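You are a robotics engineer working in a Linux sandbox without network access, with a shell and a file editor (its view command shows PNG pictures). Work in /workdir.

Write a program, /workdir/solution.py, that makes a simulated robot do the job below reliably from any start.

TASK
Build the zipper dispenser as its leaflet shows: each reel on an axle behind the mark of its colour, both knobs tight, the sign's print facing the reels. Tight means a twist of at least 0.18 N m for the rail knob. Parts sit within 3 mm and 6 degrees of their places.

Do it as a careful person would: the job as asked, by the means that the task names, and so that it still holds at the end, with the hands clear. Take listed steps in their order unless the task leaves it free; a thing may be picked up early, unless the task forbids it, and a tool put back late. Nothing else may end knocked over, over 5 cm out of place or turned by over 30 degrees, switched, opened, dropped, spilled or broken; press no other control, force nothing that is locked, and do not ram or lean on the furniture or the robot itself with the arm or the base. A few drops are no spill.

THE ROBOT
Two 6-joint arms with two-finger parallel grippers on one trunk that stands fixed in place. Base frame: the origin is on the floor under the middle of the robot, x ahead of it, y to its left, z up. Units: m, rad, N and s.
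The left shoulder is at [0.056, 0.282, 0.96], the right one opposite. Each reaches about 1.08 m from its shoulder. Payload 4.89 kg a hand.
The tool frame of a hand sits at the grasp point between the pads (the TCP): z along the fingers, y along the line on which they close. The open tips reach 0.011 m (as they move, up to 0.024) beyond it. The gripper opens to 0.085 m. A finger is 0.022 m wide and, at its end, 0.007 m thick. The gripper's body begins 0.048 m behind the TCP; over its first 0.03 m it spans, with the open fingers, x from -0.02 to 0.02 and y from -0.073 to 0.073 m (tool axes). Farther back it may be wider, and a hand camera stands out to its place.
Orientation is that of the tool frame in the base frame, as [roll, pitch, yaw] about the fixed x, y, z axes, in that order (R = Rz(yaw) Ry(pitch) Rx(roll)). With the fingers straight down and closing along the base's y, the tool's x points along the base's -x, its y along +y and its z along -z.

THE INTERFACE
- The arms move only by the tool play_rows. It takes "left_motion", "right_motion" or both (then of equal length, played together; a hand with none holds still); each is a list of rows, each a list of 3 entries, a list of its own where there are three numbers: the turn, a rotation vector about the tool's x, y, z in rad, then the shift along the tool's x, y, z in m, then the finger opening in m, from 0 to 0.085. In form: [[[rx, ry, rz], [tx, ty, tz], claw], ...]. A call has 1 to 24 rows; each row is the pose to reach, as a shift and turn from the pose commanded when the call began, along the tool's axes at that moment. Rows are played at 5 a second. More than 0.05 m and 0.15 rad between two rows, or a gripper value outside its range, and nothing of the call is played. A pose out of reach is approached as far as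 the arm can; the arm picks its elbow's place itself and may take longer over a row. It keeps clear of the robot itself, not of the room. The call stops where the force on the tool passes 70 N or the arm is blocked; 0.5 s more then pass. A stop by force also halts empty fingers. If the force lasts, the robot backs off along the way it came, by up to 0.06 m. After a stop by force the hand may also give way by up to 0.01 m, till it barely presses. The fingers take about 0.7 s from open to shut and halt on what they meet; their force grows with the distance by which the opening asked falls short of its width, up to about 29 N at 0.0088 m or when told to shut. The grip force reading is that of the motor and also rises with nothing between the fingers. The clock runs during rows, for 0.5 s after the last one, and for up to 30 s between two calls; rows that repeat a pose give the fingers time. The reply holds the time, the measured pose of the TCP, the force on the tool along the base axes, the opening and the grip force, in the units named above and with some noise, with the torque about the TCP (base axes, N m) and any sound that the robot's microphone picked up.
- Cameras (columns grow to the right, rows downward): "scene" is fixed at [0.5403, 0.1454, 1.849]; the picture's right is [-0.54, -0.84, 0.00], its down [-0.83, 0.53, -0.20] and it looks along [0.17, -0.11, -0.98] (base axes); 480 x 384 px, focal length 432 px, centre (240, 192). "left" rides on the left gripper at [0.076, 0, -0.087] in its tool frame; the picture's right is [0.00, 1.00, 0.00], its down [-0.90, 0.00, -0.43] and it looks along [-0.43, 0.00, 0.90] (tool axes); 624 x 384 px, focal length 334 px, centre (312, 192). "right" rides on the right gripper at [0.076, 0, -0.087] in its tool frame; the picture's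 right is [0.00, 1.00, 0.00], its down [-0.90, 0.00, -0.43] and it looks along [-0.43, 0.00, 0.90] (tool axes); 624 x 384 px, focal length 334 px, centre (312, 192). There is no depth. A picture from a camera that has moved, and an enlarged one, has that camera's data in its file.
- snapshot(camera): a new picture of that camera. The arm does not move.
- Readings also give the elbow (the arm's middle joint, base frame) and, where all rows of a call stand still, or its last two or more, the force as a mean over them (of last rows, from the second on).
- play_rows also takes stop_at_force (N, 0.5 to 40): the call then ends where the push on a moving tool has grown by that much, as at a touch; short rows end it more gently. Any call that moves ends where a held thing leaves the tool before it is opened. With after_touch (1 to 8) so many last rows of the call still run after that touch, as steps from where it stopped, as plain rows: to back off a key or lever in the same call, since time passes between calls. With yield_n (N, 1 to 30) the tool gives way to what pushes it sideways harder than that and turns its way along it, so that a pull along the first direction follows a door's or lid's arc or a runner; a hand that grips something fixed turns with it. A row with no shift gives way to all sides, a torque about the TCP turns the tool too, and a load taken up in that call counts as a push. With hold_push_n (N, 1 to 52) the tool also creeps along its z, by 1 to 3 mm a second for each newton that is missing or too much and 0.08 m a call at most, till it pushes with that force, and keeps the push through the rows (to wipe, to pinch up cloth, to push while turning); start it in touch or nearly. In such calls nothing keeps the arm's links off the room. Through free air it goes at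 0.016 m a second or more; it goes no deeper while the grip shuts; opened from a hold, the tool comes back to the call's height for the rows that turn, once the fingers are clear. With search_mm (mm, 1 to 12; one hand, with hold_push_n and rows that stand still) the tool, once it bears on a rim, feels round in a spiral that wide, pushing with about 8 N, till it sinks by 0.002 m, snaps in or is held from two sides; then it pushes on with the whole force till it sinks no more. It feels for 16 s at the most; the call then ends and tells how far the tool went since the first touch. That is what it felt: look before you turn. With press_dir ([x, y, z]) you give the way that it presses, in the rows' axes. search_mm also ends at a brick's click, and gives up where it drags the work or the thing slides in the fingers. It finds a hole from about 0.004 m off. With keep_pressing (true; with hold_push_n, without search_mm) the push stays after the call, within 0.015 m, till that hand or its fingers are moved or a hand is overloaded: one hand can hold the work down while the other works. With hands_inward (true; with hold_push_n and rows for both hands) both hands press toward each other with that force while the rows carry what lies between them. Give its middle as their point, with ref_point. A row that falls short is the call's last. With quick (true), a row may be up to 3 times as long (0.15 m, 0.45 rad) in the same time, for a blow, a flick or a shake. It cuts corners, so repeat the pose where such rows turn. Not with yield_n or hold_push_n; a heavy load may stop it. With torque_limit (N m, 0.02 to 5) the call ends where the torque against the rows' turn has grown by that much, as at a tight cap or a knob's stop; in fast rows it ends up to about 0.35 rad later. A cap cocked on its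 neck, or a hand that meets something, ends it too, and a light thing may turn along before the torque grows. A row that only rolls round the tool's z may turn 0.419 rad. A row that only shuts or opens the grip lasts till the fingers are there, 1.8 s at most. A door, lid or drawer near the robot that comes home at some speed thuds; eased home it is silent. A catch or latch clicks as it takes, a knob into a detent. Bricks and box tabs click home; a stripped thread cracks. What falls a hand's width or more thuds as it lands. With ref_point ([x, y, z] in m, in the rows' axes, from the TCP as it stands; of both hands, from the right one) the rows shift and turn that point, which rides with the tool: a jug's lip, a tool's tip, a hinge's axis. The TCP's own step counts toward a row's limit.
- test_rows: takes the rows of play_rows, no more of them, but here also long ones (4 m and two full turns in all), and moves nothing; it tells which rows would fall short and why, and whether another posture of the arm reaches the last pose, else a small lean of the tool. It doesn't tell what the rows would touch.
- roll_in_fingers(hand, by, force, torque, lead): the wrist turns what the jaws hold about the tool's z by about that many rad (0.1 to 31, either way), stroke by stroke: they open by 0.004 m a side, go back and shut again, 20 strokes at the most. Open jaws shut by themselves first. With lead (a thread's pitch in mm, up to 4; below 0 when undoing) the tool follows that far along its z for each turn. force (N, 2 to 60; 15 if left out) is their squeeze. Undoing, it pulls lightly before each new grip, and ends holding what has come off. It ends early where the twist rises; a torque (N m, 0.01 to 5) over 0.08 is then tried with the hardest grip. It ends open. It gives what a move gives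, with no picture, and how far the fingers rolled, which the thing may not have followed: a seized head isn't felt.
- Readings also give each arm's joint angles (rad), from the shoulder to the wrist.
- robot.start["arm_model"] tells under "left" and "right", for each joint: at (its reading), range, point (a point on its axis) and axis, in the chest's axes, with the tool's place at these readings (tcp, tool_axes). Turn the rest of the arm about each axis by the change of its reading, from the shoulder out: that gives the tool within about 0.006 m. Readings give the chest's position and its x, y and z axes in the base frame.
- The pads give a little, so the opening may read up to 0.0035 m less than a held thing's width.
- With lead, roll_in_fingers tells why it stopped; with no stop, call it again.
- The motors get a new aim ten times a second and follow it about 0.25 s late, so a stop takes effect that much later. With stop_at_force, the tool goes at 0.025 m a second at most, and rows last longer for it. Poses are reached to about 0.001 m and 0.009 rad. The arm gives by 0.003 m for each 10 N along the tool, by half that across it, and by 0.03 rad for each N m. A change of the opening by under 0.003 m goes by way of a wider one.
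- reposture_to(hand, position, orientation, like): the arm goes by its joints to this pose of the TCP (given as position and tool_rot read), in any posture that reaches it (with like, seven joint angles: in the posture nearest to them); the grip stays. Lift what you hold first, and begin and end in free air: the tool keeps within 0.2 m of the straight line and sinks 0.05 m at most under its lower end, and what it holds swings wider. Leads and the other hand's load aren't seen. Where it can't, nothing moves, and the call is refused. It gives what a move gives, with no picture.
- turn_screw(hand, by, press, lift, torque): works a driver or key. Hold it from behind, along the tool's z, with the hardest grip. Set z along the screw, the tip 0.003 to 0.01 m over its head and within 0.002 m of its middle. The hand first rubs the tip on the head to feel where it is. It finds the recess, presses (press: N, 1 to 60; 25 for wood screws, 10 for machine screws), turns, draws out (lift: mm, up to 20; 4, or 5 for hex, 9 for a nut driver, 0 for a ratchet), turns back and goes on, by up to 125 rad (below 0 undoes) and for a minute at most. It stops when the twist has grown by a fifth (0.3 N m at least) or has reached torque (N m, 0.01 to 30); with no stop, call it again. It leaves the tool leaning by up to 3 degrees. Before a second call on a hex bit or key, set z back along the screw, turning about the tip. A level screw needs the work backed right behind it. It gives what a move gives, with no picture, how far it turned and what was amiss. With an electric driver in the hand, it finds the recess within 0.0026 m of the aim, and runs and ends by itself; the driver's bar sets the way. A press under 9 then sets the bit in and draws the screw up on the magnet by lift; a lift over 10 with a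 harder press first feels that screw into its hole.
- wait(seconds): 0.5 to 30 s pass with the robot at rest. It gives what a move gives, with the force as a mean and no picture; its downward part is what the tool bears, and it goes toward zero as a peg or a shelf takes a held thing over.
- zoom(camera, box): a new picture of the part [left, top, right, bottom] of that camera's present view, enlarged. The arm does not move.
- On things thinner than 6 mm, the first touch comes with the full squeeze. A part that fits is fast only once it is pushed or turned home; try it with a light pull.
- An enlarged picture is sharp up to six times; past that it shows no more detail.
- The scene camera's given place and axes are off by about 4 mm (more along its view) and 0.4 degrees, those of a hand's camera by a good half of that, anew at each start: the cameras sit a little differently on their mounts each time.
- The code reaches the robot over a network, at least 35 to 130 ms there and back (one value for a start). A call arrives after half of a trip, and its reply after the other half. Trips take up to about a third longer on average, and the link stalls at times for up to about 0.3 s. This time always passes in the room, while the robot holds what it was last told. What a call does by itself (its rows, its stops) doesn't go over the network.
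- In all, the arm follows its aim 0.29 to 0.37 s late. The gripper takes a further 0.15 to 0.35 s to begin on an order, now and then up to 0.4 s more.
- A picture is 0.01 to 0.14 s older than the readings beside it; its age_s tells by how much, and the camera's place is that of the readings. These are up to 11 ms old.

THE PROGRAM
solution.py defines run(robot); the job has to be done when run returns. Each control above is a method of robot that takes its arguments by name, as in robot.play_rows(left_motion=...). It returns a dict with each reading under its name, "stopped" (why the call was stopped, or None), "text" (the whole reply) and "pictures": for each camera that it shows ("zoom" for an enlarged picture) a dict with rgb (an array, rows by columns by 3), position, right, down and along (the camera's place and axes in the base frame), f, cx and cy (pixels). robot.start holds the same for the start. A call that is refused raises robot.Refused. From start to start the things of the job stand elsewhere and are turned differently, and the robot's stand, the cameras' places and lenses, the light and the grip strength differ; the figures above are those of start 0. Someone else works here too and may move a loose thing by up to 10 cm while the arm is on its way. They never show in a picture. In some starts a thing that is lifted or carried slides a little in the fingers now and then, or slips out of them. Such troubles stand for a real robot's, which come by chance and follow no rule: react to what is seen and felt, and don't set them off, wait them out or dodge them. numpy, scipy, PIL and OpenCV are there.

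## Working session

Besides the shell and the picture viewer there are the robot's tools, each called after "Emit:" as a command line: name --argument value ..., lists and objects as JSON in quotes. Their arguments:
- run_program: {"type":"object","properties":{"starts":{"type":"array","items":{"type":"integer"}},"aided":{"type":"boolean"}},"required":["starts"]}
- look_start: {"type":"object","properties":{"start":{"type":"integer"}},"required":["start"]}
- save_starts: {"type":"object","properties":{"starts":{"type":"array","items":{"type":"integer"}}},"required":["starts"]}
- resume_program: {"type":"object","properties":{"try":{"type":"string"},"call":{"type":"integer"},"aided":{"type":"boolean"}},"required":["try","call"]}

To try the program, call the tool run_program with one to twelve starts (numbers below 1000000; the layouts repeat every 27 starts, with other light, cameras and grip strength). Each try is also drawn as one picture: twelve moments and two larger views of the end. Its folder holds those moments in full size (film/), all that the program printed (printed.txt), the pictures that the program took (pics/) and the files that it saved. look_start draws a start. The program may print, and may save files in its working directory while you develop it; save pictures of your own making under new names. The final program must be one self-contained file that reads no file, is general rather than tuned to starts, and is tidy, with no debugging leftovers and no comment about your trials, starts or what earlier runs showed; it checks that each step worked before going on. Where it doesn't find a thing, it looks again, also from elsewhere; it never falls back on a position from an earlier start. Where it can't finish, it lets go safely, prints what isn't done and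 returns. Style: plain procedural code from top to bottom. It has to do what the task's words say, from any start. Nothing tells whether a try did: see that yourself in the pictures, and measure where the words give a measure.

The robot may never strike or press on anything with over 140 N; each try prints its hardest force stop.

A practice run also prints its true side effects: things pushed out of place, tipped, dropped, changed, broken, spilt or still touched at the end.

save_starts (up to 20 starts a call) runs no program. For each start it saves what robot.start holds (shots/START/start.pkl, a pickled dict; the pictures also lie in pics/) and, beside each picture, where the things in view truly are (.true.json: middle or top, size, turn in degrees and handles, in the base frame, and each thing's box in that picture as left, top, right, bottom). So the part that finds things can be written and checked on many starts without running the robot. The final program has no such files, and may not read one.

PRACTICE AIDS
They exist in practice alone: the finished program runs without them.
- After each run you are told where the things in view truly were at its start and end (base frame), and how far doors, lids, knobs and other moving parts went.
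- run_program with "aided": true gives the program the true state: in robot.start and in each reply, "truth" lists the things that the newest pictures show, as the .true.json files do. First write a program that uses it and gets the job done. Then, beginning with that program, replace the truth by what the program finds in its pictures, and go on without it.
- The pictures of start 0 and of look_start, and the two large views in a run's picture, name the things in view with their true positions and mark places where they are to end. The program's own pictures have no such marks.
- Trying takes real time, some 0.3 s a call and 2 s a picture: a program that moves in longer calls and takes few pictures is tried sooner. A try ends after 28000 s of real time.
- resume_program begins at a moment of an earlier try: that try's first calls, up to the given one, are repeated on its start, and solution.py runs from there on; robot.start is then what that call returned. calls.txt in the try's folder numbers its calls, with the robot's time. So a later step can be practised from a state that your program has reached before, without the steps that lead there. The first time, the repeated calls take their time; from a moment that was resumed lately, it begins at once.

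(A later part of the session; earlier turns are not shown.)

```bash
cd /workdir; cat src/p2_vision.py
```

```text
# ---------------------------------------------------------------- pictures

TONE_STEP = 1 / 104


def tones_of(rgb):
    """A smoothed picture on a logarithmic scale."""
    tones = cv2.GaussianBlur(np.log(rgb / np.float32(25) + 1), (0, 0), 0.7)
    return np.round(tones / TONE_STEP).astype(np.uint8)


def make_view(picture, camera, blockers=(), opening=None):
    """A picture with its camera's pose and the solids that block its sight."""
    axes = np.c_[picture["right"], picture["down"], picture["along"]]
    given = pose(Rotation.from_matrix(axes).as_matrix(), picture["position"])
    f, rgb = picture["f"], np.asarray(picture["rgb"])
    return {"camera": camera, "given": given, "pose": given @ STATE["mount"][camera], "rgb": rgb,
            "K": np.array([[f, 0, picture["cx"] - 0.5], [0, f, picture["cy"] - 0.5], [0, 0, 1]]),
            "tones": tones_of(rgb), "blockers": list(blockers), "opening": opening, "slack": 0.6 * MM}


def project(view, points):
    p = (points - view["pose"][:3, 3]) @ view["pose"][:3, :3] @ view["K"].T
    return p[..., :2] / np.maximum(p[..., 2:], 1e-3)


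def in_picture(view, pixels, border=3):
    size = np.array(view["rgb"].shape[1::-1])
    return np.all((pixels > border) & (pixels < size - 1 - border), -1)


def sample(image, pixels):
    flat = np.clip(pixels, -9, 9999).astype(np.float32).reshape(-1, pixels.shape[-2], 2)
    values = cv2.remap(image, flat, None, cv2.INTER_LINEAR, borderMode=cv2.BORDER_REPLICATE)
    return values.reshape(pixels.shape[:-1] + image.shape[2:])


def colour_at(views, points, others=()):
    """The median colour of points over the views that show them, white being 1."""
    found = [np.zeros((0, 3))]
    for view in views:
        pixels = project(view, points)
        free = np.isinf(first_hit(view["blockers"] + list(others), points, view["pose"][:3, 3]))
        colours = sample(view["rgb"], pixels) / STATE["white"][view["camera"]]
        found.append(colours[free & in_picture(view, pixels)])
    found = np.vstack(found)
    return np.median(found, 0) if len(found) else np.full(3, np.nan)


# ------------------------------------------------------------ edge fitting

def visible_edges(part, view, others):
    """The points and directions of a part's edges that a view should show."""
    T, edges, eye = part["pose"], MODELS[part["kind"]]["edges"], view["pose"][:3, 3]
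    points, rounding = place(T, edges[:, :3]), edges[:, 12:]
    along, normal1, normal2 = (edges[:, i:i + 3] @ T[:3, :3].T for i in (3, 6, 9))
    sight, outward = unit(eye - points), normal1 + normal2
    front1, front2 = (normal1 * sight).sum(1) > 0.05, (normal2 * sight).sum(1) > 0.05
    grazing = unit(np.cross(along, sight))
    grazing[(grazing * outward).sum(1) < 0] *= -1
    points = points + rounding * np.where((front1 & front2)[:, None], unit(outward), grazing)
    seen = (front1 | front2 | ~outward.any(1)) & (np.abs((along * sight).sum(1)) < 0.97)
    seen &= in_picture(view, project(view, points), 5)
    points, along = points[seen], along[seen]
    seen = np.isinf(first_hit(solids_of(part), points, eye, -0.45 * MM))
    seen &= np.isinf(first_hit(view["blockers"] + list(others), points, eye, 1.5 * MM))
    return points[seen], along[seen]


def match_edges(part, view, reach, others=()):
    """Looks across each edge for a step in tone, up to reach (m) from it.

    Gives the points, each one's miss (m), how the miss changes as the point
    moves, the size of a pixel there, and whether a step was found.
    """
    points, along = visible_edges(part, view, others)
    if not len(points):
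        return points, np.zeros(0), points, np.zeros(0), np.zeros(0, bool)
    pixels = project(view, points)
    tangent = unit(project(view, points + along * MM) - pixels)
    normal = tangent[:, ::-1] * (1, -1)
    pixel = (points - view["pose"][:3, 3]) @ view["pose"][:3, 2] / view["K"][0, 0]
    span = max(2.0, reach / np.median(pixel))
    steps = np.arange(-np.ceil(span) - 1.5, np.ceil(span) + 1.6, 0.5)
    line = pixels[:, None] + normal[:, None] * steps[:, None]
    strips = sample(view["tones"], line + np.arange(-2, 3)[:, None, None, None] * tangent[:, None])
    strips = strips * np.float32(TONE_STEP)
    profile = strips.mean(0)
    slope = np.linalg.norm(profile[:, 2:] - profile[:, :-2], axis=-1)
    sideways = np.linalg.norm(strips[4] - strips[0], axis=-1)[:, 2:-2] / 4
    before, here, after, steps = slope[:, :-2], slope[:, 1:-1], slope[:, 2:], steps[2:-2]
    peaks = (here >= before) & (here > after) & (here > 0.018) & (sideways < 0.6 * here)
    worth = peaks * np.sqrt(np.minimum(here, 0.3)) * np.exp(-(steps / span) ** 2)
    at = np.arange(len(points)), worth.argmax(1)
    bend = np.minimum(before[at] - 2 * here[at] + after[at], -1e-6)
    miss = (steps[at[1]] + np.clip(0.25 * (before[at] - after[at]) / bend, -0.5, 0.5)) * pixel
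    rate = np.stack([((project(view, points + 1e-5 * e) - pixels) * normal).sum(1)
                     for e in np.eye(3)], 1) / 1e-5 * pixel[:, None]
    return points, miss, rate, pixel, worth[at] > 0


def edge_equations(part, view, reach, others, about):
    """Weighted rows that tie a small motion of the part to its edges' misses."""
    points, miss, rate, pixel, found = match_edges(part, view, reach, others)
    rows = np.c_[rate, np.cross(points - about, rate)]
    noise = np.hypot(0.5 * pixel, 0.2 * MM)
    return rows[found], miss[found], noise[found], np.maximum(reach / 2.5, noise[found] * 0.7)


def solve_edges(rows, miss, noise, tolerance, stiffness, pull):
    """The robust least-squares step, with a spring toward the first guess."""
    step = np.zeros(rows.shape[1])
    for _ in range(4):
        weight = 0.3 / noise ** 2 / (1 + ((miss - rows @ step) / tolerance) ** 2) ** 2
        weighted = rows.T * weight
        step = np.linalg.solve(weighted @ rows + stiffness, weighted @ miss + stiffness @ pull)
    return step


def fit(part, views, reach=3 * MM, others=(), slack=(0.01,) * 3 + (0.2,) * 3, axes=np.eye(4)):
    """The part moved so that its edges lie on those in the views.

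    slack tells how far it may shift along and turn about the given axes.
    Each view's camera may shift too, by a slack of its own.
    """
    first, part, slid = part, dict(part), np.zeros((len(views), 3))
    spin = np.kron(np.eye(2), axes[:3, :3])
    stiffness = np.diag(np.repeat([1, 1] + [view["slack"] for view in views], 3) ** -2.0)
    stiffness[:6, :6] = spin @ np.diag(1 / np.square(slack)) @ spin.T
    shifted = views
    for r in np.maximum(reach * np.array([1, 1, 0.7, 0.5, 0.35, 0.25, 0.1]), 0.6 * MM):
        about, equations = middle_of(part), []
        for own, view in zip(np.eye(len(views)), shifted):
            rows, *rest = edge_equations(part, view, r, others, about)
            equations.append([np.c_[rows, np.kron(-own, rows[:, :3])]] + rest)
        pull = np.r_[middle_of(first) - about, turn_vector(first["pose"] @ inv(part["pose"])), -slid.ravel()]
        step = solve_edges(*map(np.concatenate, zip(*equations)), stiffness, pull)
        part["pose"], slid = nudged(part["pose"], step[:6], about), slid + step[6:].reshape(-1, 3)
        shifted = [dict(view, pose=shift(by) @ view["pose"]) for view, by in zip(views, slid)]
    part["support"] = support(part, shifted, others) - 0.02 * np.mean(
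        [(by @ by) / view["slack"] ** 2 for view, by in zip(views, slid)])
    return part


def support(part, views, others=()):
    """The share of a part's visible edges that the views bear out."""
    good = total = 0
    for view in views:
        _, miss, _, pixel, found = match_edges(part, view, 1.2 * MM, others)
        good += (found & (np.abs(miss) < np.hypot(0.7 * pixel, 0.35 * MM))).sum()
        total += len(found)
    return good / (total + 10)


def calibrate(views, reaches):
    """Fits the base's pose and both hand cameras' mounts to views of the base."""
    base = STATE["base"]
    stiffness = np.diag(1 / np.square([0.05] * 3 + [0.002, 0.002, 0.2] + ([0.002] * 3 + [0.003] * 3) * 2))
    for reach in reaches:
        about, equations = base["pose"][:3, 3], []
        for view in views:
            rows, *rest = edge_equations(base, view, reach, (), about)
            wide, R = np.c_[rows, np.zeros((len(rows), 12))], view["pose"][:3, :3]
            moment = rows[:, 3:] + np.cross(about - view["pose"][:3, 3], rows[:, :3])
            column = 6 + 6 * HANDS.index(view["camera"])
            wide[:, column:column + 6] = -np.c_[rows[:, :3] @ R, moment @ R]
            equations.append([wide] + rest)
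        pull = np.r_[np.zeros(3), np.cross(base["pose"][:3, 2], EZ), np.concatenate(
            [-np.r_[STATE["mount"][h][:3, 3], turn_vector(STATE["mount"][h])] for h in HANDS])]
        rows, miss, noise, tolerance = map(np.concatenate, zip(*equations))
        step = solve_edges(rows, miss, 6 * noise, 1.5 * tolerance, stiffness, pull)
        base["pose"] = nudged(base["pose"], step[:6], about)
        for hand, own in zip(HANDS, step[6:].reshape(2, 6)):
            STATE["mount"][hand] = STATE["mount"][hand] @ shift(own[:3]) @ turn(own[3:])
        for view in views:
            view["pose"] = view["given"] @ STATE["mount"][view["camera"]]
    border = np.array([np.add(m, (sx * 7, y, 0)) for m in MARKS for sx in (1, -1) for y in (-8, 0, 8)])
    for hand in HANDS:
        own = [view for view in views if view["camera"] == hand and view["K"][0, 0] > 400]
        STATE["white"][hand] = STATE["white"][hand] * colour_at(own, place(base["pose"], border * MM))
    return support(base, views)


def search_base(views):
    """A rough pose of the base: where the views look most like a drawing of it."""
    cell, size, origin = 0.004, 85, np.array([0.3, -0.8])
    x, y = (np.indices((size * 4, size * 4)) - size * 2 + 0.5) * cell / 4 / MM
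    drawing = np.where((np.abs(x) < 81) & (np.abs(y) < 145), 0.3, 0.4)
    for places, half_x, half_y, tone in ((MORTISES, 18, 7, 0.0), ([SIGN_SLOT], 3, 80, 0.0),
                                         (MARKS, 8, 15, 0.9), (MARKS, 5.5, 12.5, 0.5)):
        for px, py, _ in places:
            drawing[(np.abs(x - px) < half_x) & (np.abs(y - py) < half_y)] = tone
    drawing = cv2.resize(drawing.astype(np.float32), (size, size), interpolation=cv2.INTER_AREA)
    drawing -= cv2.GaussianBlur(drawing, (0, 0), 4)
    grid = np.moveaxis(np.indices((250, 400)), 0, -1) * cell + origin
    best = (-1, None)
    for z in np.arange(0.70, 0.86, 0.01):
        points = np.dstack([grid, np.full(grid.shape[:2], z)])
        total, count = 0, 0
        for view in views:
            pixels = project(view, points)
            tones = sample(cv2.GaussianBlur(view["tones"].mean(2) * TONE_STEP, (0, 0), 0.8), pixels)
            shown = in_picture(view, pixels) & (sample(clear_mask(view), pixels) > 0)
            total, count = total + shown * (tones - cv2.GaussianBlur(tones, (0, 0), 4)), count + shown
        plan = (total / np.maximum(count, 1)).astype(np.float32)
        plan += np.float32(0.02) * np.sign(np.sin(grid[..., 0] * 700) * np.sin(grid[..., 1] * 700))
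        for yaw in np.arange(-45, 46, 3):
            turned = ndimage.rotate(drawing, yaw, reshape=False, order=1)
            _, score, _, at = cv2.minMaxLoc(cv2.matchTemplate(plan, turned, cv2.TM_CCOEFF_NORMED))
            if score > best[0]:
                middle = origin + (np.array(at[::-1]) + (size - 1) / 2) * cell
                best = score, shift([*middle, z]) @ turn(np.radians(yaw) * EZ)
    return best


# -------------------------------------------------------------- height map

CELL = 0.002
MAP_CORNER = np.array([-0.34, -0.72, -0.06])
MAP_CELLS = (350, 720, 130)


def clear_mask(view):
    """The pixels that the camera's own fingers leave free."""
    mask = np.ones(view["rgb"].shape[:2], np.uint8)
    if view["opening"] is not None:
        tool = view["pose"] @ inv(CAMERA)
        for solid in moved(tool, finger_solids(view["opening"])):
            corners = project(view, skin([solid], 1.0)).astype(np.int32)
            cv2.fillConvexPoly(mask, cv2.convexHull(corners), 0)
    return cv2.erode(mask, np.ones((21, 21), np.uint8))


def stereo_depths(a, b):
    """A view straight down from a with the depths that it shares with b (0: none)."""
    eye, f, size = a["pose"][:3, 3], 334.0, (960, 700)
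    baseline = distance(a["pose"], b["pose"])
    x = (b["pose"][:3, 3] - eye) / baseline
    y = unit(np.cross(-EZ, x))
    down = {"pose": pose(np.c_[x, y, np.cross(x, y)], eye),
            "K": np.array([[f, 0, size[0] / 2 + 70], [0, f, size[1] / 2], [0, 0, 1]])}
    least = f * baseline / (eye[2] + 0.1)
    images, masks = [], []
    for view, slide in ((a, 0), (b, least)):
        K = down["K"] + slide * np.outer(EX, EZ)
        warp = K @ down["pose"][:3, :3].T @ view["pose"][:3, :3] @ inv(view["K"])
        images.append(cv2.warpPerspective(view["rgb"], warp, size, flags=cv2.INTER_CUBIC,
                                          borderMode=cv2.BORDER_REPLICATE))
        masks.append(cv2.warpPerspective(clear_mask(view), warp, size, flags=cv2.INTER_NEAREST))
    matcher = cv2.StereoSGBM_create(0, 176, 5, P1=300, P2=2000, disp12MaxDiff=1, preFilterCap=15,
                                    uniquenessRatio=10, speckleWindowSize=60, speckleRange=1,
                                    mode=cv2.STEREO_SGBM_MODE_SGBM_3WAY)
    disparity = matcher.compute(*images) / np.float32(16)
    row, column = np.indices(disparity.shape)
    shared = masks[0] & masks[1][row, np.clip(column - disparity, 0, size[0] - 1).astype(int)]
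    depths = f * baseline / (disparity + least)
    down["depths"] = np.where((disparity > 0) & (shared > 0), depths, 0).astype(np.float16)
    return down


def cell_points(heights):
    """The middles of the map's cells, at these heights."""
    xy = (np.moveaxis(np.indices(heights.shape), 0, -1) + 0.5) * CELL + STATE["corner"][:2]
    return np.dstack([xy, heights])


def cells_of(points):
    index = np.floor((points[..., :2] - STATE["corner"][:2]) / CELL).astype(int)
    return np.clip(index[..., 0], 0, MAP_CELLS[0] - 1), np.clip(index[..., 1], 0, MAP_CELLS[1] - 1)


def surface_points(pairs):
    """The places where the pairs' depths gather."""
    votes = np.zeros(MAP_CELLS, np.uint8)
    for pair in pairs:
        row, column = np.nonzero(pair["depths"])
        rays = np.c_[column, row, np.ones(len(row))] @ inv(pair["K"]).T
        points = place(pair["pose"], rays * pair["depths"][row, column, None])
        index = np.floor((points - STATE["corner"]) / CELL).astype(int)
        votes[tuple(index[np.all((index >= 0) & (index < MAP_CELLS), 1)].T)] += 1
    found = []
    for i in range(1, MAP_CELLS[0] - 1):
        sheet = ndimage.correlate(votes[i - 1:i + 2].sum(0, np.float32), [[1, 2, 1]] * 3)
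        j, k = np.nonzero(((sheet >= 10) & (sheet >= ndimage.maximum_filter1d(sheet, 5, 1)))[:, 1:-1])
        below, at, above = (sheet[j, k + n] for n in range(3))
        level = k + 1 + 0.5 * (below - above) / np.minimum(below - 2 * at + above, -1)
        found.append(np.c_[np.full(len(j), i), j, level])
    return STATE["corner"] + (np.vstack(found) + 0.5) * CELL


def stereo_heights(views):
    """The height of the top surface in each cell; NaN where none was seen."""
    pairs = [stereo_depths(a, b) for a, b in itertools.combinations(views, 2)
             if a["camera"] == b["camera"] and 0.06 < distance(a["pose"], b["pose"]) < 0.135]
    points = surface_points(pairs)
    # A surface counts where more pairs see it than see through it.
    seen, through = np.zeros((2, len(points)))
    for pair in pairs:
        last = np.array(pair["depths"].shape[::-1]) - 1
        column, row = np.clip(project(pair, points) + 0.5, 0, last).astype(int).T
        beyond = pair["depths"][row, column] - (points - pair["pose"][:3, 3]) @ pair["pose"][:3, 2]
        seen += np.abs(beyond) < 4 * MM
        through += beyond > 8 * MM
    points = points[(seen >= 2) & (seen > 0.7 * through)]
    heights = np.zeros(MAP_CELLS[:2], np.float32)
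    np.maximum.at(heights, cells_of(points), points[:, 2])
    return np.where(ndimage.binary_opening(heights > 0, np.ones((2, 2))), heights, np.nan)


def map_colours(views, heights):
    """The colour of each cell, from the three views that stand most nearly over it."""
    points = cell_points(heights)
    away, colours = np.full((3,) + heights.shape, 9.0), np.zeros((3,) + points.shape, np.float32)
    for view in views:
        pixels = project(view, points)
        aside = np.linalg.norm(points[..., :2] - view["pose"][:2, 3], axis=-1)
        better = in_picture(view, pixels) & (sample(clear_mask(view), pixels) > 0) & (aside < away.max(0))
        slot = (away[:, better].argmax(0), *np.nonzero(better))
        away[slot] = aside[better]
        colours[slot] = sample(view["rgb"], pixels)[better] / STATE["white"][view["camera"]]
    return np.median(colours, 0)


def disc(radius):
    cells = int(round(radius / CELL))
    return cv2.getStructuringElement(cv2.MORPH_ELLIPSE, (2 * cells + 1, 2 * cells + 1))


def filled(heights):
    """Heights with each gap taken from the nearest seen cell, and how far that is."""
    away, nearest = ndimage.distance_transform_edt(np.isnan(heights), return_indices=True)
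    return heights[tuple(nearest)], away * CELL


def is_green(colours):
    r, g, b = np.moveaxis(colours, -1, 0)
    return (g > 1.1 * r) & (g > 1.08 * b) & (g > 0.18)


def hull_of(mask):
    hull = np.zeros(mask.shape, np.uint8)
    cv2.fillConvexPoly(hull, cv2.convexHull(cv2.findNonZero(mask.astype(np.uint8))), 1)
    return hull > 0


def make_map(views):
    """Heights and colours of the bench, with the tray and bench made flat."""
    seen = stereo_heights(views)
    base = STATE["base"]["pose"][:3, 3]
    tray = base[2] - BASE_HEIGHT * MM
    bench = np.median(seen[seen < tray - 3 * MM])
    heights, away = filled(seen)
    heights = cv2.medianBlur(heights, 3)
    x, y, _ = np.moveaxis(cell_points(heights), -1, 0)
    top = ndimage.binary_opening(np.abs(seen - bench) < 4 * MM, disc(0.012))
    behind = x > base[0] + 0.1
    past_edge = ~hull_of(top) & ~behind & (away > 0)
    felt = is_green(map_colours(views, np.full_like(heights, tray)))
    heights = np.where(felt & (heights < tray + 0.03), np.minimum(heights, tray), heights)
    heights = np.where(past_edge, bench, np.maximum(heights, bench)).astype(np.float32)
    # What stands unseen at the back may be tall, and a wall may rise where the bench ends.
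    unseen = np.where(behind, np.minimum(2.2 * np.maximum(away - 5 * MM, 0), bench + 0.3 - heights), 0)
    unseen[y > y[top].max() - 8 * MM] = 2.0
    return {"heights": heights, "unseen": unseen.astype(np.float32), "known": away < 3 * MM,
            "clutter": np.where((away == 0) | past_edge, heights, np.nan),
            "colours": map_colours(views, heights), "bench": bench, "tray": tray, "views": views}


# ----------------------------------------------------------- finding parts

def top_of(solids, xy):
    """The height of solids over points of the plane; -inf beside them."""
    high = np.c_[xy, np.full(len(xy), 2.0)]
    return 2.0 - 4.0 * first_hit(solids, high, high - 4.0 * EZ)


def resting_turns(kind):
    """The ways a part may lie or lean, before it is turned about the vertical."""
    about_x, about_y = {
        "upright": (range(0, 181, 12), range(12, 180, 12)),
        "reel": ((0, 15, 30, 60, 75, 90), ()), "axle": ((90,), ()), "knob": ((0, 90), ()),
        "rail": ((0,), (90, 180)), "sign": ((0,), (-8, -4, 4, 8, 90))}[kind]
    return [turn(np.radians(a) * EX) for a in about_x] + [turn(np.radians(a) * EY) for a in about_y]


def could_be(kind, colours):
    """The cells whose colour suits this kind of part."""
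    r, g, b = np.moveaxis(colours, -1, 0)
    most, least = colours.max(-1), colours.min(-1)
    if kind == "upright":
        return (r > 1.04 * g) & (r > 1.25 * b)
    if kind == "knob":
        return (most < 0.42) & (most - least < 0.07)
    if kind in ("axle", "rail"):
        return (most > 0.38) & (most - least < 0.2 * most) & ~is_green(colours)
    return ~is_green(colours) | (kind == "sign")


def stencil(kind, T):
    """Cell offsets under a turned part with its heights there, and the same round it."""
    solids = moved(T, MODELS[kind]["solids"])
    corners = skin(solids, 1.0)
    size = (np.abs(corners[:, :2]).max(0) / CELL).astype(int) + 7
    offsets = np.moveaxis(np.indices(2 * size + 1), 0, -1) - size
    top = top_of(solids, offsets.reshape(-1, 2) * CELL).reshape(offsets.shape[:2])
    away, nearest = ndimage.distance_transform_edt(np.isinf(top), return_indices=True)
    top = top[tuple(nearest)]
    under = (away == 0) & (top > cv2.dilate(top, np.ones((3, 3))) - 6 * MM)
    picks = []
    for mask, heights in ((under, top), ((away > 2.4) & (away < 3.6), top)):
        keep = np.random.default_rng(0).permutation(mask.sum())[:90]
        picks += [offsets[mask][keep], heights[mask][keep]]
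    return picks + [corners[:, 2].min()]


def stencil_scores(kind, T, seeds, suits):
    """How well the turned part explains the map at each seed cell, and its height there."""
    heights, known = STATE["map"]["heights"], STATE["map"]["known"]
    under, top, around, rim, lowest = stencil(kind, T)
    row = (MAP_CELLS[1], 1)
    under, around = (((seeds @ row)[:, None] + cells @ row) % heights.size for cells in (under, around))
    heights, known, suits = heights.ravel(), known.ravel(), suits.ravel()
    rest = heights[under] - top.astype(np.float32)
    z = np.sort(rest, 1)[:, len(top) // 2]
    tolerance = 4 * MM if kind == "upright" else 6 * MM
    fits = np.where(known[under], np.exp(-((rest - z[:, None]) / tolerance) ** 2), 0.5) * suits[under]
    apart = (heights[around] < z[:, None] + rim - 7 * MM) | ~suits[around]
    return fits.mean(1) * apart.mean(1) * (z + lowest > STATE["map"]["bench"] - 7 * MM), z


def nearest_views(views, point, count):
    views = sorted(views, key=lambda view: np.linalg.norm(view["pose"][:2, 3] - point[:2]))[:3 * count]
    return [view for view in views if in_picture(view, project(view, point), 25)
            and np.isinf(first_hit(view["blockers"], point[None], view["pose"][:3, 3], 3 * MM)[0])][:count]


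def guesses_for(kind, count, taken):
    """The poses of a part that best explain the map, several for each likely place."""
    heights, suits = STATE["map"]["heights"], could_be(kind, STATE["map"]["colours"])
    points = cell_points(heights)
    suits &= gap_to(taken, points) > 3 * MM
    least = {"reel": 0.018, "sign": 0.06}.get(kind, 0.007)
    raised = suits & (heights > STATE["map"]["bench"] + least) & STATE["map"]["known"]
    raised = ndimage.binary_opening(raised, np.ones((2, 2)))
    raised &= np.indices(raised.shape).sum(0) % 2 == 0
    seeds = np.argwhere(raised)
    seeds = seeds[seeds[:, 0] % 2 == 0] if kind in ("upright", "reel") else seeds
    centre = shift(-MODELS[kind]["solids"][0][0][:3, 3])
    step = {"rail": 2, "sign": 3}.get(kind, 10)
    best = []
    for rest in resting_turns(kind):
        symmetric = MODELS[kind]["round"] and abs(rest[2, 2]) > 0.99
        for yaw in np.radians(np.arange(0, 1 if symmetric else 360 if kind == "upright" else 180, step)):
            T = turn(yaw * EZ) @ rest @ centre
            score, z = stencil_scores(kind, T, seeds, suits)
            for n in np.argsort(-score)[:40]:
                if score[n] > 0.25:
                    best.append((score[n], shift([*points[tuple(seeds[n])][:2], z[n]]) @ T))
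    guesses, middles = [], np.zeros((0, 3))
    for score, T in sorted(best, key=lambda found: -found[0]):
        part = {"kind": kind, "pose": T, "likeness": score}
        near = [guesses[n] for n in np.nonzero(np.linalg.norm(middles - middle_of(part), axis=1) < 0.03)[0]]
        if len(near) < 8 and (not near or score > 0.6 * near[0]["likeness"]) and not any(
                np.all(np.less(offness(part, g["pose"]), (6 * MM, 0.3))) for g in near):
            guesses.append(part)
            middles = np.vstack([middles, middle_of(part)])
        if len(guesses) >= 12 * count:
            break
    return guesses


def offness(part, target):
    """By how far and by what angle a part is off a pose, its symmetry aside."""
    model = MODELS[part["kind"]]
    same = target @ np.array(model["same"])
    if model["round"]:
        angles = np.arccos(np.clip(same[:, :3, 2] @ part["pose"][:3, 2], -1, 1))
    else:
        angles = angle(same, part["pose"])
    return distance(target, part["pose"]), angles.min()


def search_parts(kind, count, others):
    """Up to count parts of a kind in the map, apart from the known others."""
    taken = [solid for other in others for solid in solids_of(other)]
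    fitted = []
    for guess in guesses_for(kind, count, taken):
        views = nearest_views(STATE["map"]["views"], middle_of(guess), 8)
        if views:
            fitted.append(fit(guess, views, 4 * MM, taken, (0.004,) * 3 + (0.1,) * 3))
    found = []
    for part in sorted(fitted, key=lambda p: -p["support"] - 0.3 * p["likeness"]):
        inside = place(part["pose"], 0.8 * skin(MODELS[kind]["solids"], 0.01))
        if all((gap_to(solids_of(other), inside) < 0).mean() < 0.05 for other in found + list(others)):
            found.append(part)
    return found[:count]
```

```bash
cd /workdir; cat src/p3_motion.py; cat src/p4_survey.py
```

```text
# --------------------------------------------------------------- obstacles

GAPS = np.array([0, 2, 4, 7, 10, 15]) * MM
ARM_RADIUS = 0.07
HAND_BALLS = np.array([(0, 0, -0.15, 0.05), (0, 0, -0.105, 0.06), (0.07, 0, -0.1, 0.035)]
                      + [(0, s * y, z, 0.04) for s in (1, -1) for y, z in ((0.035, -0.06), (0.02, -0.01))])
DOWN = turn(np.pi * EY)
PARKED = {"left": shift((0.4, 0.3, 1.12)) @ DOWN, "right": shift((0.4, -0.42, 1.12)) @ DOWN}


def tops(solids):
    """A height map of solids alone."""
    heights = np.full(MAP_CELLS[:2], -np.inf, np.float32)
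    points = cell_points(heights)[..., :2]
    for at, half, is_round in solids:
        i, j = cells_of(skin([(at, half, False)], 1.0))
        window = np.s_[i.min():i.max() + 1, j.min():j.max() + 1]
        top = top_of([(at, half, is_round)], points[window].reshape(-1, 2))
        heights[window] = np.maximum(heights[window], top.reshape(heights[window].shape))
    return heights


def adopt(part):
    """Lets a part's model stand for what the map shows there."""
    covered = np.isfinite(tops(solids_of(part))).astype(np.uint8)
    STATE["map"]["clutter"][cv2.dilate(covered, disc(8 * MM)) > 0] = np.nan
    STATE["parts"].append(part)


def all_solids(without=()):
    return [solid for part in STATE["parts"] if not any(part is w for w in without)
            for solid in solids_of(part)]


def obstacles(without=()):
    """Height maps of all things but these parts, grown by each gap and by the arm's radius."""
    heights = filled(STATE["map"]["clutter"])[0] + STATE["map"]["unseen"]
    heights = np.maximum(heights, tops(all_solids(without))).astype(np.float32)
    return [cv2.dilate(heights, disc(gap)) + 0.75 * gap for gap in (*GAPS, ARM_RADIUS)]


@functools.lru_cache(None)
def hand_points(opening_mm):
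    solids = hand_solids(opening_mm * MM)
    points = np.vstack([skin(solids[:12], 0.008), skin(solids[12:], 0.013)])
    return points[gap_to(solids, points) > -2 * MM].astype(np.float32)


def balls(hand, poses):
    """Spheres that cover an arm: middles for each tool pose, and radii."""
    links = arm_shape(hand, arm_joints(hand, poses)[0])[1]
    radii = np.r_[np.full(links.shape[-2], ARM_RADIUS), HAND_BALLS[:, 3]]
    return np.concatenate([links, place(poses, HAND_BALLS[:, :3])], -2), radii


def clearance(hand, poses, opening, field, beside, load=np.zeros((0, 3))):
    """The gap that hand and load keep at each tool pose; -1 where the arm can't be there.

    beside holds the poses of the other hand.
    """
    flat = poses.reshape(-1, 4, 4)
    gaps = np.where(arm_joints(hand, flat)[1], GAPS[-1], -1.0)
    points = np.vstack([hand_points(round(opening / MM)), load]).astype(np.float32)
    theirs, their_radii = balls(other(hand), np.array(beside))
    reached = np.nonzero(gaps > 0)[0]
    for chunk in np.array_split(reached, len(reached) // 300 + 1):
        middles, radii = balls(hand, flat[chunk])
        links = middles[:, :-len(HAND_BALLS)]
        apart = np.linalg.norm(middles[:, :, None, None] - theirs, axis=-1) - radii[:, None, None] - their_radii
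        free = np.all(apart > 0.015, (1, 2, 3)) & np.all(links[..., 2] > field[-1][cells_of(links)], 1)
        gaps[chunk[~free]] = -1
        cloud = place(flat[chunk[free]].astype(np.float32), points)
        owner, cloud = np.repeat(chunk[free], len(points)), cloud.reshape(-1, 3)
        for level in range(len(GAPS))[::-1]:
            close = cloud[:, 2] < field[level][cells_of(cloud)]
            owner, cloud = owner[close], cloud[close]
            gaps[owner] = GAPS[level - 1] if level else -1
    return gaps.reshape(poses.shape[:-2])


# ------------------------------------------------------------------ motion

class Trouble(Exception):
    """A step went wrong; the bench is looked over before the next try."""


def other(hand):
    return HANDS[1 - HANDS.index(hand)]


def call(name, **arguments):
    reply = getattr(STATE["robot"], name)(**arguments)
    STATE["readings"].update(reply)
    for hand, part in STATE["held"].items():
        part["pose"] = tool(hand) @ part["grip"]
    return reply


def reading(hand, name):
    return np.array(STATE["readings"][f"{hand}_{name}"], float)


def tool(hand):
    return pose(Rotation.from_euler("xyz", reading(hand, "tool_rot")).as_matrix(), reading(hand, "position"))


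def play(hand, poses, **options):
    """Moves a hand through poses; tells why it stopped short, if it did."""
    for first in range(0, len(poses), 22):
        steps = inv(tool(hand)) @ np.array(poses[first:first + 22])
        rows = [[spin.tolist(), step.tolist(), float(STATE["claw"][hand])]
                for spin, step in zip(turn_vector(steps), steps[:, :3, 3])]
        stopped = call("play_rows", **{f"{hand}_motion": rows}, **options)["stopped"]
        if stopped:
            return stopped
    return None


def set_claw(hand, opening):
    STATE["claw"][hand] = min(opening, WIDEST)
    play(hand, [tool(hand)] * 3)
    return float(reading(hand, "grip_width"))


def glide(A, B, stride, long_way=False):
    """Poses along the line from A to B; the closing line's slope changes evenly."""
    a, b = (Rotation.from_matrix((T @ DOWN)[:3, :3]).as_euler("ZXY") for T in (A, B))
    change = (b - a + np.pi) % (2 * np.pi) - np.pi
    change[0] -= long_way * np.sign(change[0]) * 2 * np.pi
    spin = np.hypot(np.hypot(change[0], change[2]), change[1]) + 0.5 * min(abs(change[0]), abs(change[2]))
    count = int(np.ceil(max(distance(A, B) / stride, spin / (3 * stride), 1)))
    t = np.cumsum([0.35, 0.7] + [1] * (count - 2) + [0.7, 0.35] if count > 1 else [1.0])
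    t = t[:, None] / t[-1]
    poses = np.tile(np.eye(4), (len(t), 1, 1))
    poses[:, :3, :3] = Rotation.from_euler("ZXY", a + t * change).as_matrix()
    poses[:, :3, 3] = A[:3, 3] + t * (B - A)[:3, 3]
    return poses @ DOWN


def raised(hand, T, height):
    """T higher up, drawn in toward the shoulder as far as the arm needs."""
    inward = unit((spot(MIRROR[hand], SHOULDER) - T[:3, 3]) * (1, 1, 0))
    poses = np.array([shift(height * (EZ + k * inward)) @ T for k in (0, 0.15, 0.3, 0.5, 0.8)])
    return poses[arm_joints(hand, poses)[1].argmax()]


def route(hand, start, goal, field):
    """The legs of a free path: up, across and down; None if there is none."""
    part = STATE["held"].get(hand)
    load = skin(moved(part["grip"], MODELS[part["kind"]]["solids"]), 0.008) if part else np.zeros((0, 3))
    width = part["width"] if part else max(STATE["claw"][hand], float(reading(hand, "grip_width")))
    beside = [tool(other(hand))]

    def is_free(A, B, least, long_way=False):
        poses = glide(A, B, 0.012, long_way)
        q = arm_joints(hand, np.concatenate([[A], poses]))[0]
        return (np.abs(np.diff(q, axis=0)).max() < 0.3
                and clearance(hand, poses, width, field, beside, load).min() >= least)

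    ends = []
    for T in (start, goal):
        here = clearance(hand, T, width, field, beside, load)
        tops_of_leg = [(h, raised(hand, T, h)) for h in (0, 0.015, 0.03, 0.05, 0.08, 0.12, 0.17)]
        ends.append([(h, top) for h, top in tops_of_leg if is_free(T, top, min(here, 4 * MM))
                     and clearance(hand, top, width, field, beside, load) >= 0.01])
    for (h1, A), (h2, B) in sorted(itertools.product(*ends), key=lambda pair: pair[0][0] + pair[1][0]):
        for long_way in (False, True):
            if is_free(A, B, 0.01, long_way):
                return [(start, A, False)] * (h1 > 0) + [(A, B, long_way)] + [(B, goal, False)] * (h2 > 0)
    return None


def travel(hand, goal, field=None):
    """Takes a hand to a pose through free air; False if no path is found."""
    field = field or obstacles([STATE["held"].get(hand)])
    legs = route(hand, tool(hand), goal, field)
    if legs is None and other(hand) not in STATE["held"] and not is_parked(other(hand)):
        park(other(hand))
        legs = route(hand, tool(hand), goal, field)
    for ahead in (0.05, 0.2, 0.35):
        if legs is None:
            between = shift((ahead, 0, 0)) @ PARKED[hand]
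            halves = route(hand, tool(hand), between, field), route(hand, between, goal, field)
            legs = halves[0] + halves[1] if all(halves) else None
    if legs is None:
        return False
    stride = 0.035 if hand in STATE["held"] else 0.045
    poses = [T for A, B, long_way in legs for T in [*glide(A, B, stride, long_way), B]]
    stopped = play(hand, poses)
    if stopped:
        raise Trouble(f"the {hand} arm stopped on its way: {stopped}")
    return True


def is_parked(hand):
    return distance(tool(hand), PARKED[hand]) < 0.01 and angle(tool(hand), PARKED[hand]) < 0.1


def park(hand):
    if not is_parked(hand):
        legs = route(hand, tool(hand), PARKED[hand], obstacles([STATE["held"].get(hand)]))
        if legs is None or play(hand, [T for A, B, way in legs for T in [*glide(A, B, 0.045, way), B]]):
            raise Trouble(f"the {hand} arm can't get out of the way")


def go_straight(hand, goal, stride=0.02, **options):
    return play(hand, [*glide(tool(hand), goal, stride), goal], **options)


def settle(hand, goal):
    """Brings a hand that is near a pose exactly there."""
    for _ in range(3):
        if distance(tool(hand), goal) > 0.25 * MM or angle(tool(hand), goal) > 0.002:
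            stopped = go_straight(hand, goal, 0.01)
            if stopped:
                raise Trouble(f"the {hand} arm stopped: {stopped}")


# ----------------------------------------------------------------- looking

def picture(hand, point=None, width=None):
    """A view by a hand's camera, enlarged to show that width (m) round a point."""
    if point is None:
        shot = call("snapshot", camera=hand)["pictures"][hand]
    else:
        lens = {"pose": tool(hand) @ CAMERA @ STATE["mount"][hand], "K": STATE["lens"][hand]["K"]}
        whole = np.array(STATE["lens"][hand]["rgb"].shape[1::-1], float)
        wanted = width * lens["K"][0, 0] / spot(inv(lens["pose"]), point)[2]
        size = whole * np.clip(wanted / whole[0], 1 / 6, 0.95)
        corner = np.clip(project(lens, point) - size / 2, 0, whole - size)
        shot = call("zoom", camera=hand, box=np.r_[corner, corner + size].tolist())["pictures"]["zoom"]
    opening = float(reading(hand, "grip_width"))
    blockers = moved(tool(hand), finger_solids(opening))
    blockers += moved(tool(other(hand)), hand_solids(float(reading(other(hand), "grip_width"))))
    return make_view(shot, hand, blockers, opening)


def poses_that_show(eyes, point, dip=0.2):
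    """For each camera place, 24 tool poses that show a point above the fingers."""
    rolls = np.array([turn(a * EZ) @ turn(-dip * EX) @ inv(CAMERA) for a in np.arange(24) * np.pi / 12])
    return np.array([frame(point - eye, EX, eye) @ rolls for eye in eyes])


def go_to_best(hand, poses, costs, beside=None, roll=None):
    """Moves a hand to the cheapest of these poses that is free; False if none is."""
    field = obstacles([STATE["held"].get(hand)])
    beside = beside or [PARKED[other(hand)]]
    q = arm_joints(hand, poses)[0]
    now = arm_joints(hand, tool(hand))[0]
    now[5] = now[5] if roll is None else roll
    costs = (costs + 0.2 * np.abs(q - now).sum(-1)).ravel()
    poses = poses.reshape(-1, 4, 4)
    free = np.nonzero(clearance(hand, poses, STATE["claw"][hand], field, beside) >= GAPS[-1])[0]
    return any(travel(hand, poses[n], field) for n in free[np.argsort(costs[free])][:4])


def look(hand, points, width, without=(), earlier=(), slant=0.6, busy=None):
    """A view of points from where they show well, apart from earlier views; None if there is none.

    busy holds the poses of the other hand, if that is to stay where it is.
    """
    middle = points.mean(0)
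    tilt, around = (a.ravel() for a in np.meshgrid((0.25, 0.5, 0.75, 1.0, 1.2), np.arange(16) * np.pi / 8))
    ways = np.c_[np.sin(tilt) * np.cos(around), np.sin(tilt) * np.sin(around), np.cos(tilt)]
    eyes = middle + 0.24 * ways
    sight = points[:, None] + np.geomspace(0.03, 0.9, 40)[:, None] * (eyes[:, None] - points)[:, :, None]
    hidden = np.any(sight[..., 2] < obstacles([*without, *STATE["held"].values()])[0][cells_of(sight)], -1)
    if busy:
        blockers = moved(busy[0], hand_solids(float(reading(other(hand), "grip_width"))))
        hidden |= np.array([np.isfinite(first_hit(blockers, points, eye)) for eye in eyes])
    costs = 4 * hidden.mean(1) + 1.5 * np.abs(tilt - slant)
    for view in earlier:
        costs += 3 * (ways @ unit(view["pose"][:3, 3] - middle)) ** 2
    if go_to_best(hand, poses_that_show(eyes, middle), costs[:, None], busy):
        return picture(hand, middle, width)
    return None


def nearer_hand(point):
    return min(HANDS, key=lambda hand: np.linalg.norm(spot(MIRROR[hand], SHOULDER) - point))


# --------------------------------------------------------------- surveying

COUNTS = {"sign": 1, "reel": 4, "rail": 1, "upright": 5, "axle": 4, "knob": 2}


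def blank_map(base):
    """Until the bench is mapped, the arms keep high above it and the left one keeps in."""
    STATE["corner"] = base + MAP_CORNER
    heights = np.full(MAP_CELLS[:2], base[2] + 0.145, np.float32)
    x, y, _ = np.moveaxis(cell_points(heights), -1, 0)
    unseen = np.clip(2 * (x - base[0] - 0.2), 0, 0.11) + 2.0 * (y > 0.14 - SHOULDER[1])
    STATE["map"], STATE["parts"] = {"clutter": heights, "unseen": unseen}, []


def find_base(views):
    """Locates the base in these views, then from close by, and calibrates the cameras on it."""
    score, T = search_base(views)
    if score < 0.3:
        return False
    STATE["base"], middle = {"kind": "base", "pose": T}, T[:3, 3]
    blank_map(middle)
    views = []
    for hand in HANDS:
        for eye, roll in (((-0.2, -0.05, 0.28), 0), ((-0.05, -0.2, 0.28), -1.5), ((-0.02, -0.05, 0.33), -2.8),
                          ((-0.12, -0.12, 0.3), 1.5), ((0, -0.1, 0.32), 2.8), ((-0.2, 0.08, 0.28), 0.5)):
            eyes = middle + np.outer((1, 1.15), spot(MIRROR[hand], eye))
            if go_to_best(hand, poses_that_show(eyes, middle), np.array([[0], [0.2]]), roll=roll):
                views.append(picture(hand, middle, 0.42))
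        park(hand)
    STATE["base views"] = views
    return len(views) > 5 and calibrate(views, np.array([8, 8, 6, 5, 4, 3, 2, 1.5, 1, 1]) * MM) > 0.5


def sweep(hand, rows):
    """Pictures from a grid over the bench, its rows running out as far as the arm reaches."""
    base, field, views = STATE["base"]["pose"][:3, 3], obstacles(), []
    for n, y in enumerate(rows):
        def poses_at(x):
            return poses_that_show([base + (x, y, 0.35)], base + (0.85 * x, y, 0), 0.1)

        reached = [x for x in np.arange(-0.2, 0.251, 0.025) if np.any(
            clearance(hand, poses_at(x), 0, field, [PARKED[other(hand)]]) >= GAPS[-1])]
        if reached:
            count = int(np.ceil((reached[-1] - reached[0]) / 0.125)) + 1
            for x in np.linspace(reached[0], reached[-1], count)[::(-1) ** n]:
                if go_to_best(hand, poses_at(x), 0):
                    views.append(picture(hand))
    park(hand)
    return views


def survey():
    """Maps the bench and finds the parts that aren't in place yet."""
    placed = [part for part in STATE["parts"] if part.get("placed")]
    blank_map(STATE["base"]["pose"][:3, 3])
    for hand in HANDS:
        set_claw(hand, 0)
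    views = sweep("right", np.arange(-0.55, 0.01, 0.11)) + sweep("left", np.arange(0.07, 0.42, 0.11))
    if not placed:
        calibrate(views + STATE["base views"], np.array([1.5, 1, 1, 1]) * MM)
    STATE["map"], STATE["doubtful"] = make_map(views), []
    for part in [STATE["base"]] + placed:
        adopt(part)
    for kind, count in COUNTS.items():
        count -= sum(part["kind"] == kind for part in placed)
        for rank, part in enumerate(search_parts(kind, count + 2, STATE["parts"]) if count else []):
            part["views"] = nearest_views(views, middle_of(part), 8)
            refuted = any(k == kind and np.linalg.norm(at - middle_of(part)) < 0.01 for k, at in STATE["refuted"])
            if rank < count and part["support"] > 0.5 and not refuted:
                adopt(part)
            else:
                STATE["doubtful"].append(part)


def inspect(part):
    """Fits a part to close views; False if it isn't there."""
    hand, others = nearer_hand(middle_of(part)), all_solids([part])
    points = skin(solids_of(part), 0.012)
    points = points[points[:, 2] >= middle_of(part)[2]]
    points = points[::len(points) // 60 + 1]
    width = 0.05 + 1.7 * np.ptp(points, axis=0).max()
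    views, best = [], dict(part, support=0)
    for count in range(1, 4):
        view = look(hand, points, width, [part], views) or look(other(hand), points, width, [part], views)
        views += [view] if view else []
        if count > 1 and views:
            best = fit(part, views, 3 * MM, others)
            steps = np.random.default_rng(0).normal(size=(24, 6)) * ((0.004,) * 3 + (0.1,) * 3)
            for step in steps if best["support"] < 0.7 else ():
                guess = dict(part, pose=nudged(part["pose"], step, middle_of(part)))
                best = max(best, fit(guess, views, 4 * MM, others), key=lambda p: p["support"])
            if best["support"] > 0.6:
                break
    if best["support"] < 0.5:
        STATE["refuted"].append((part["kind"], middle_of(part)))
        return False
    part.update(best, views=views)
    return True
```

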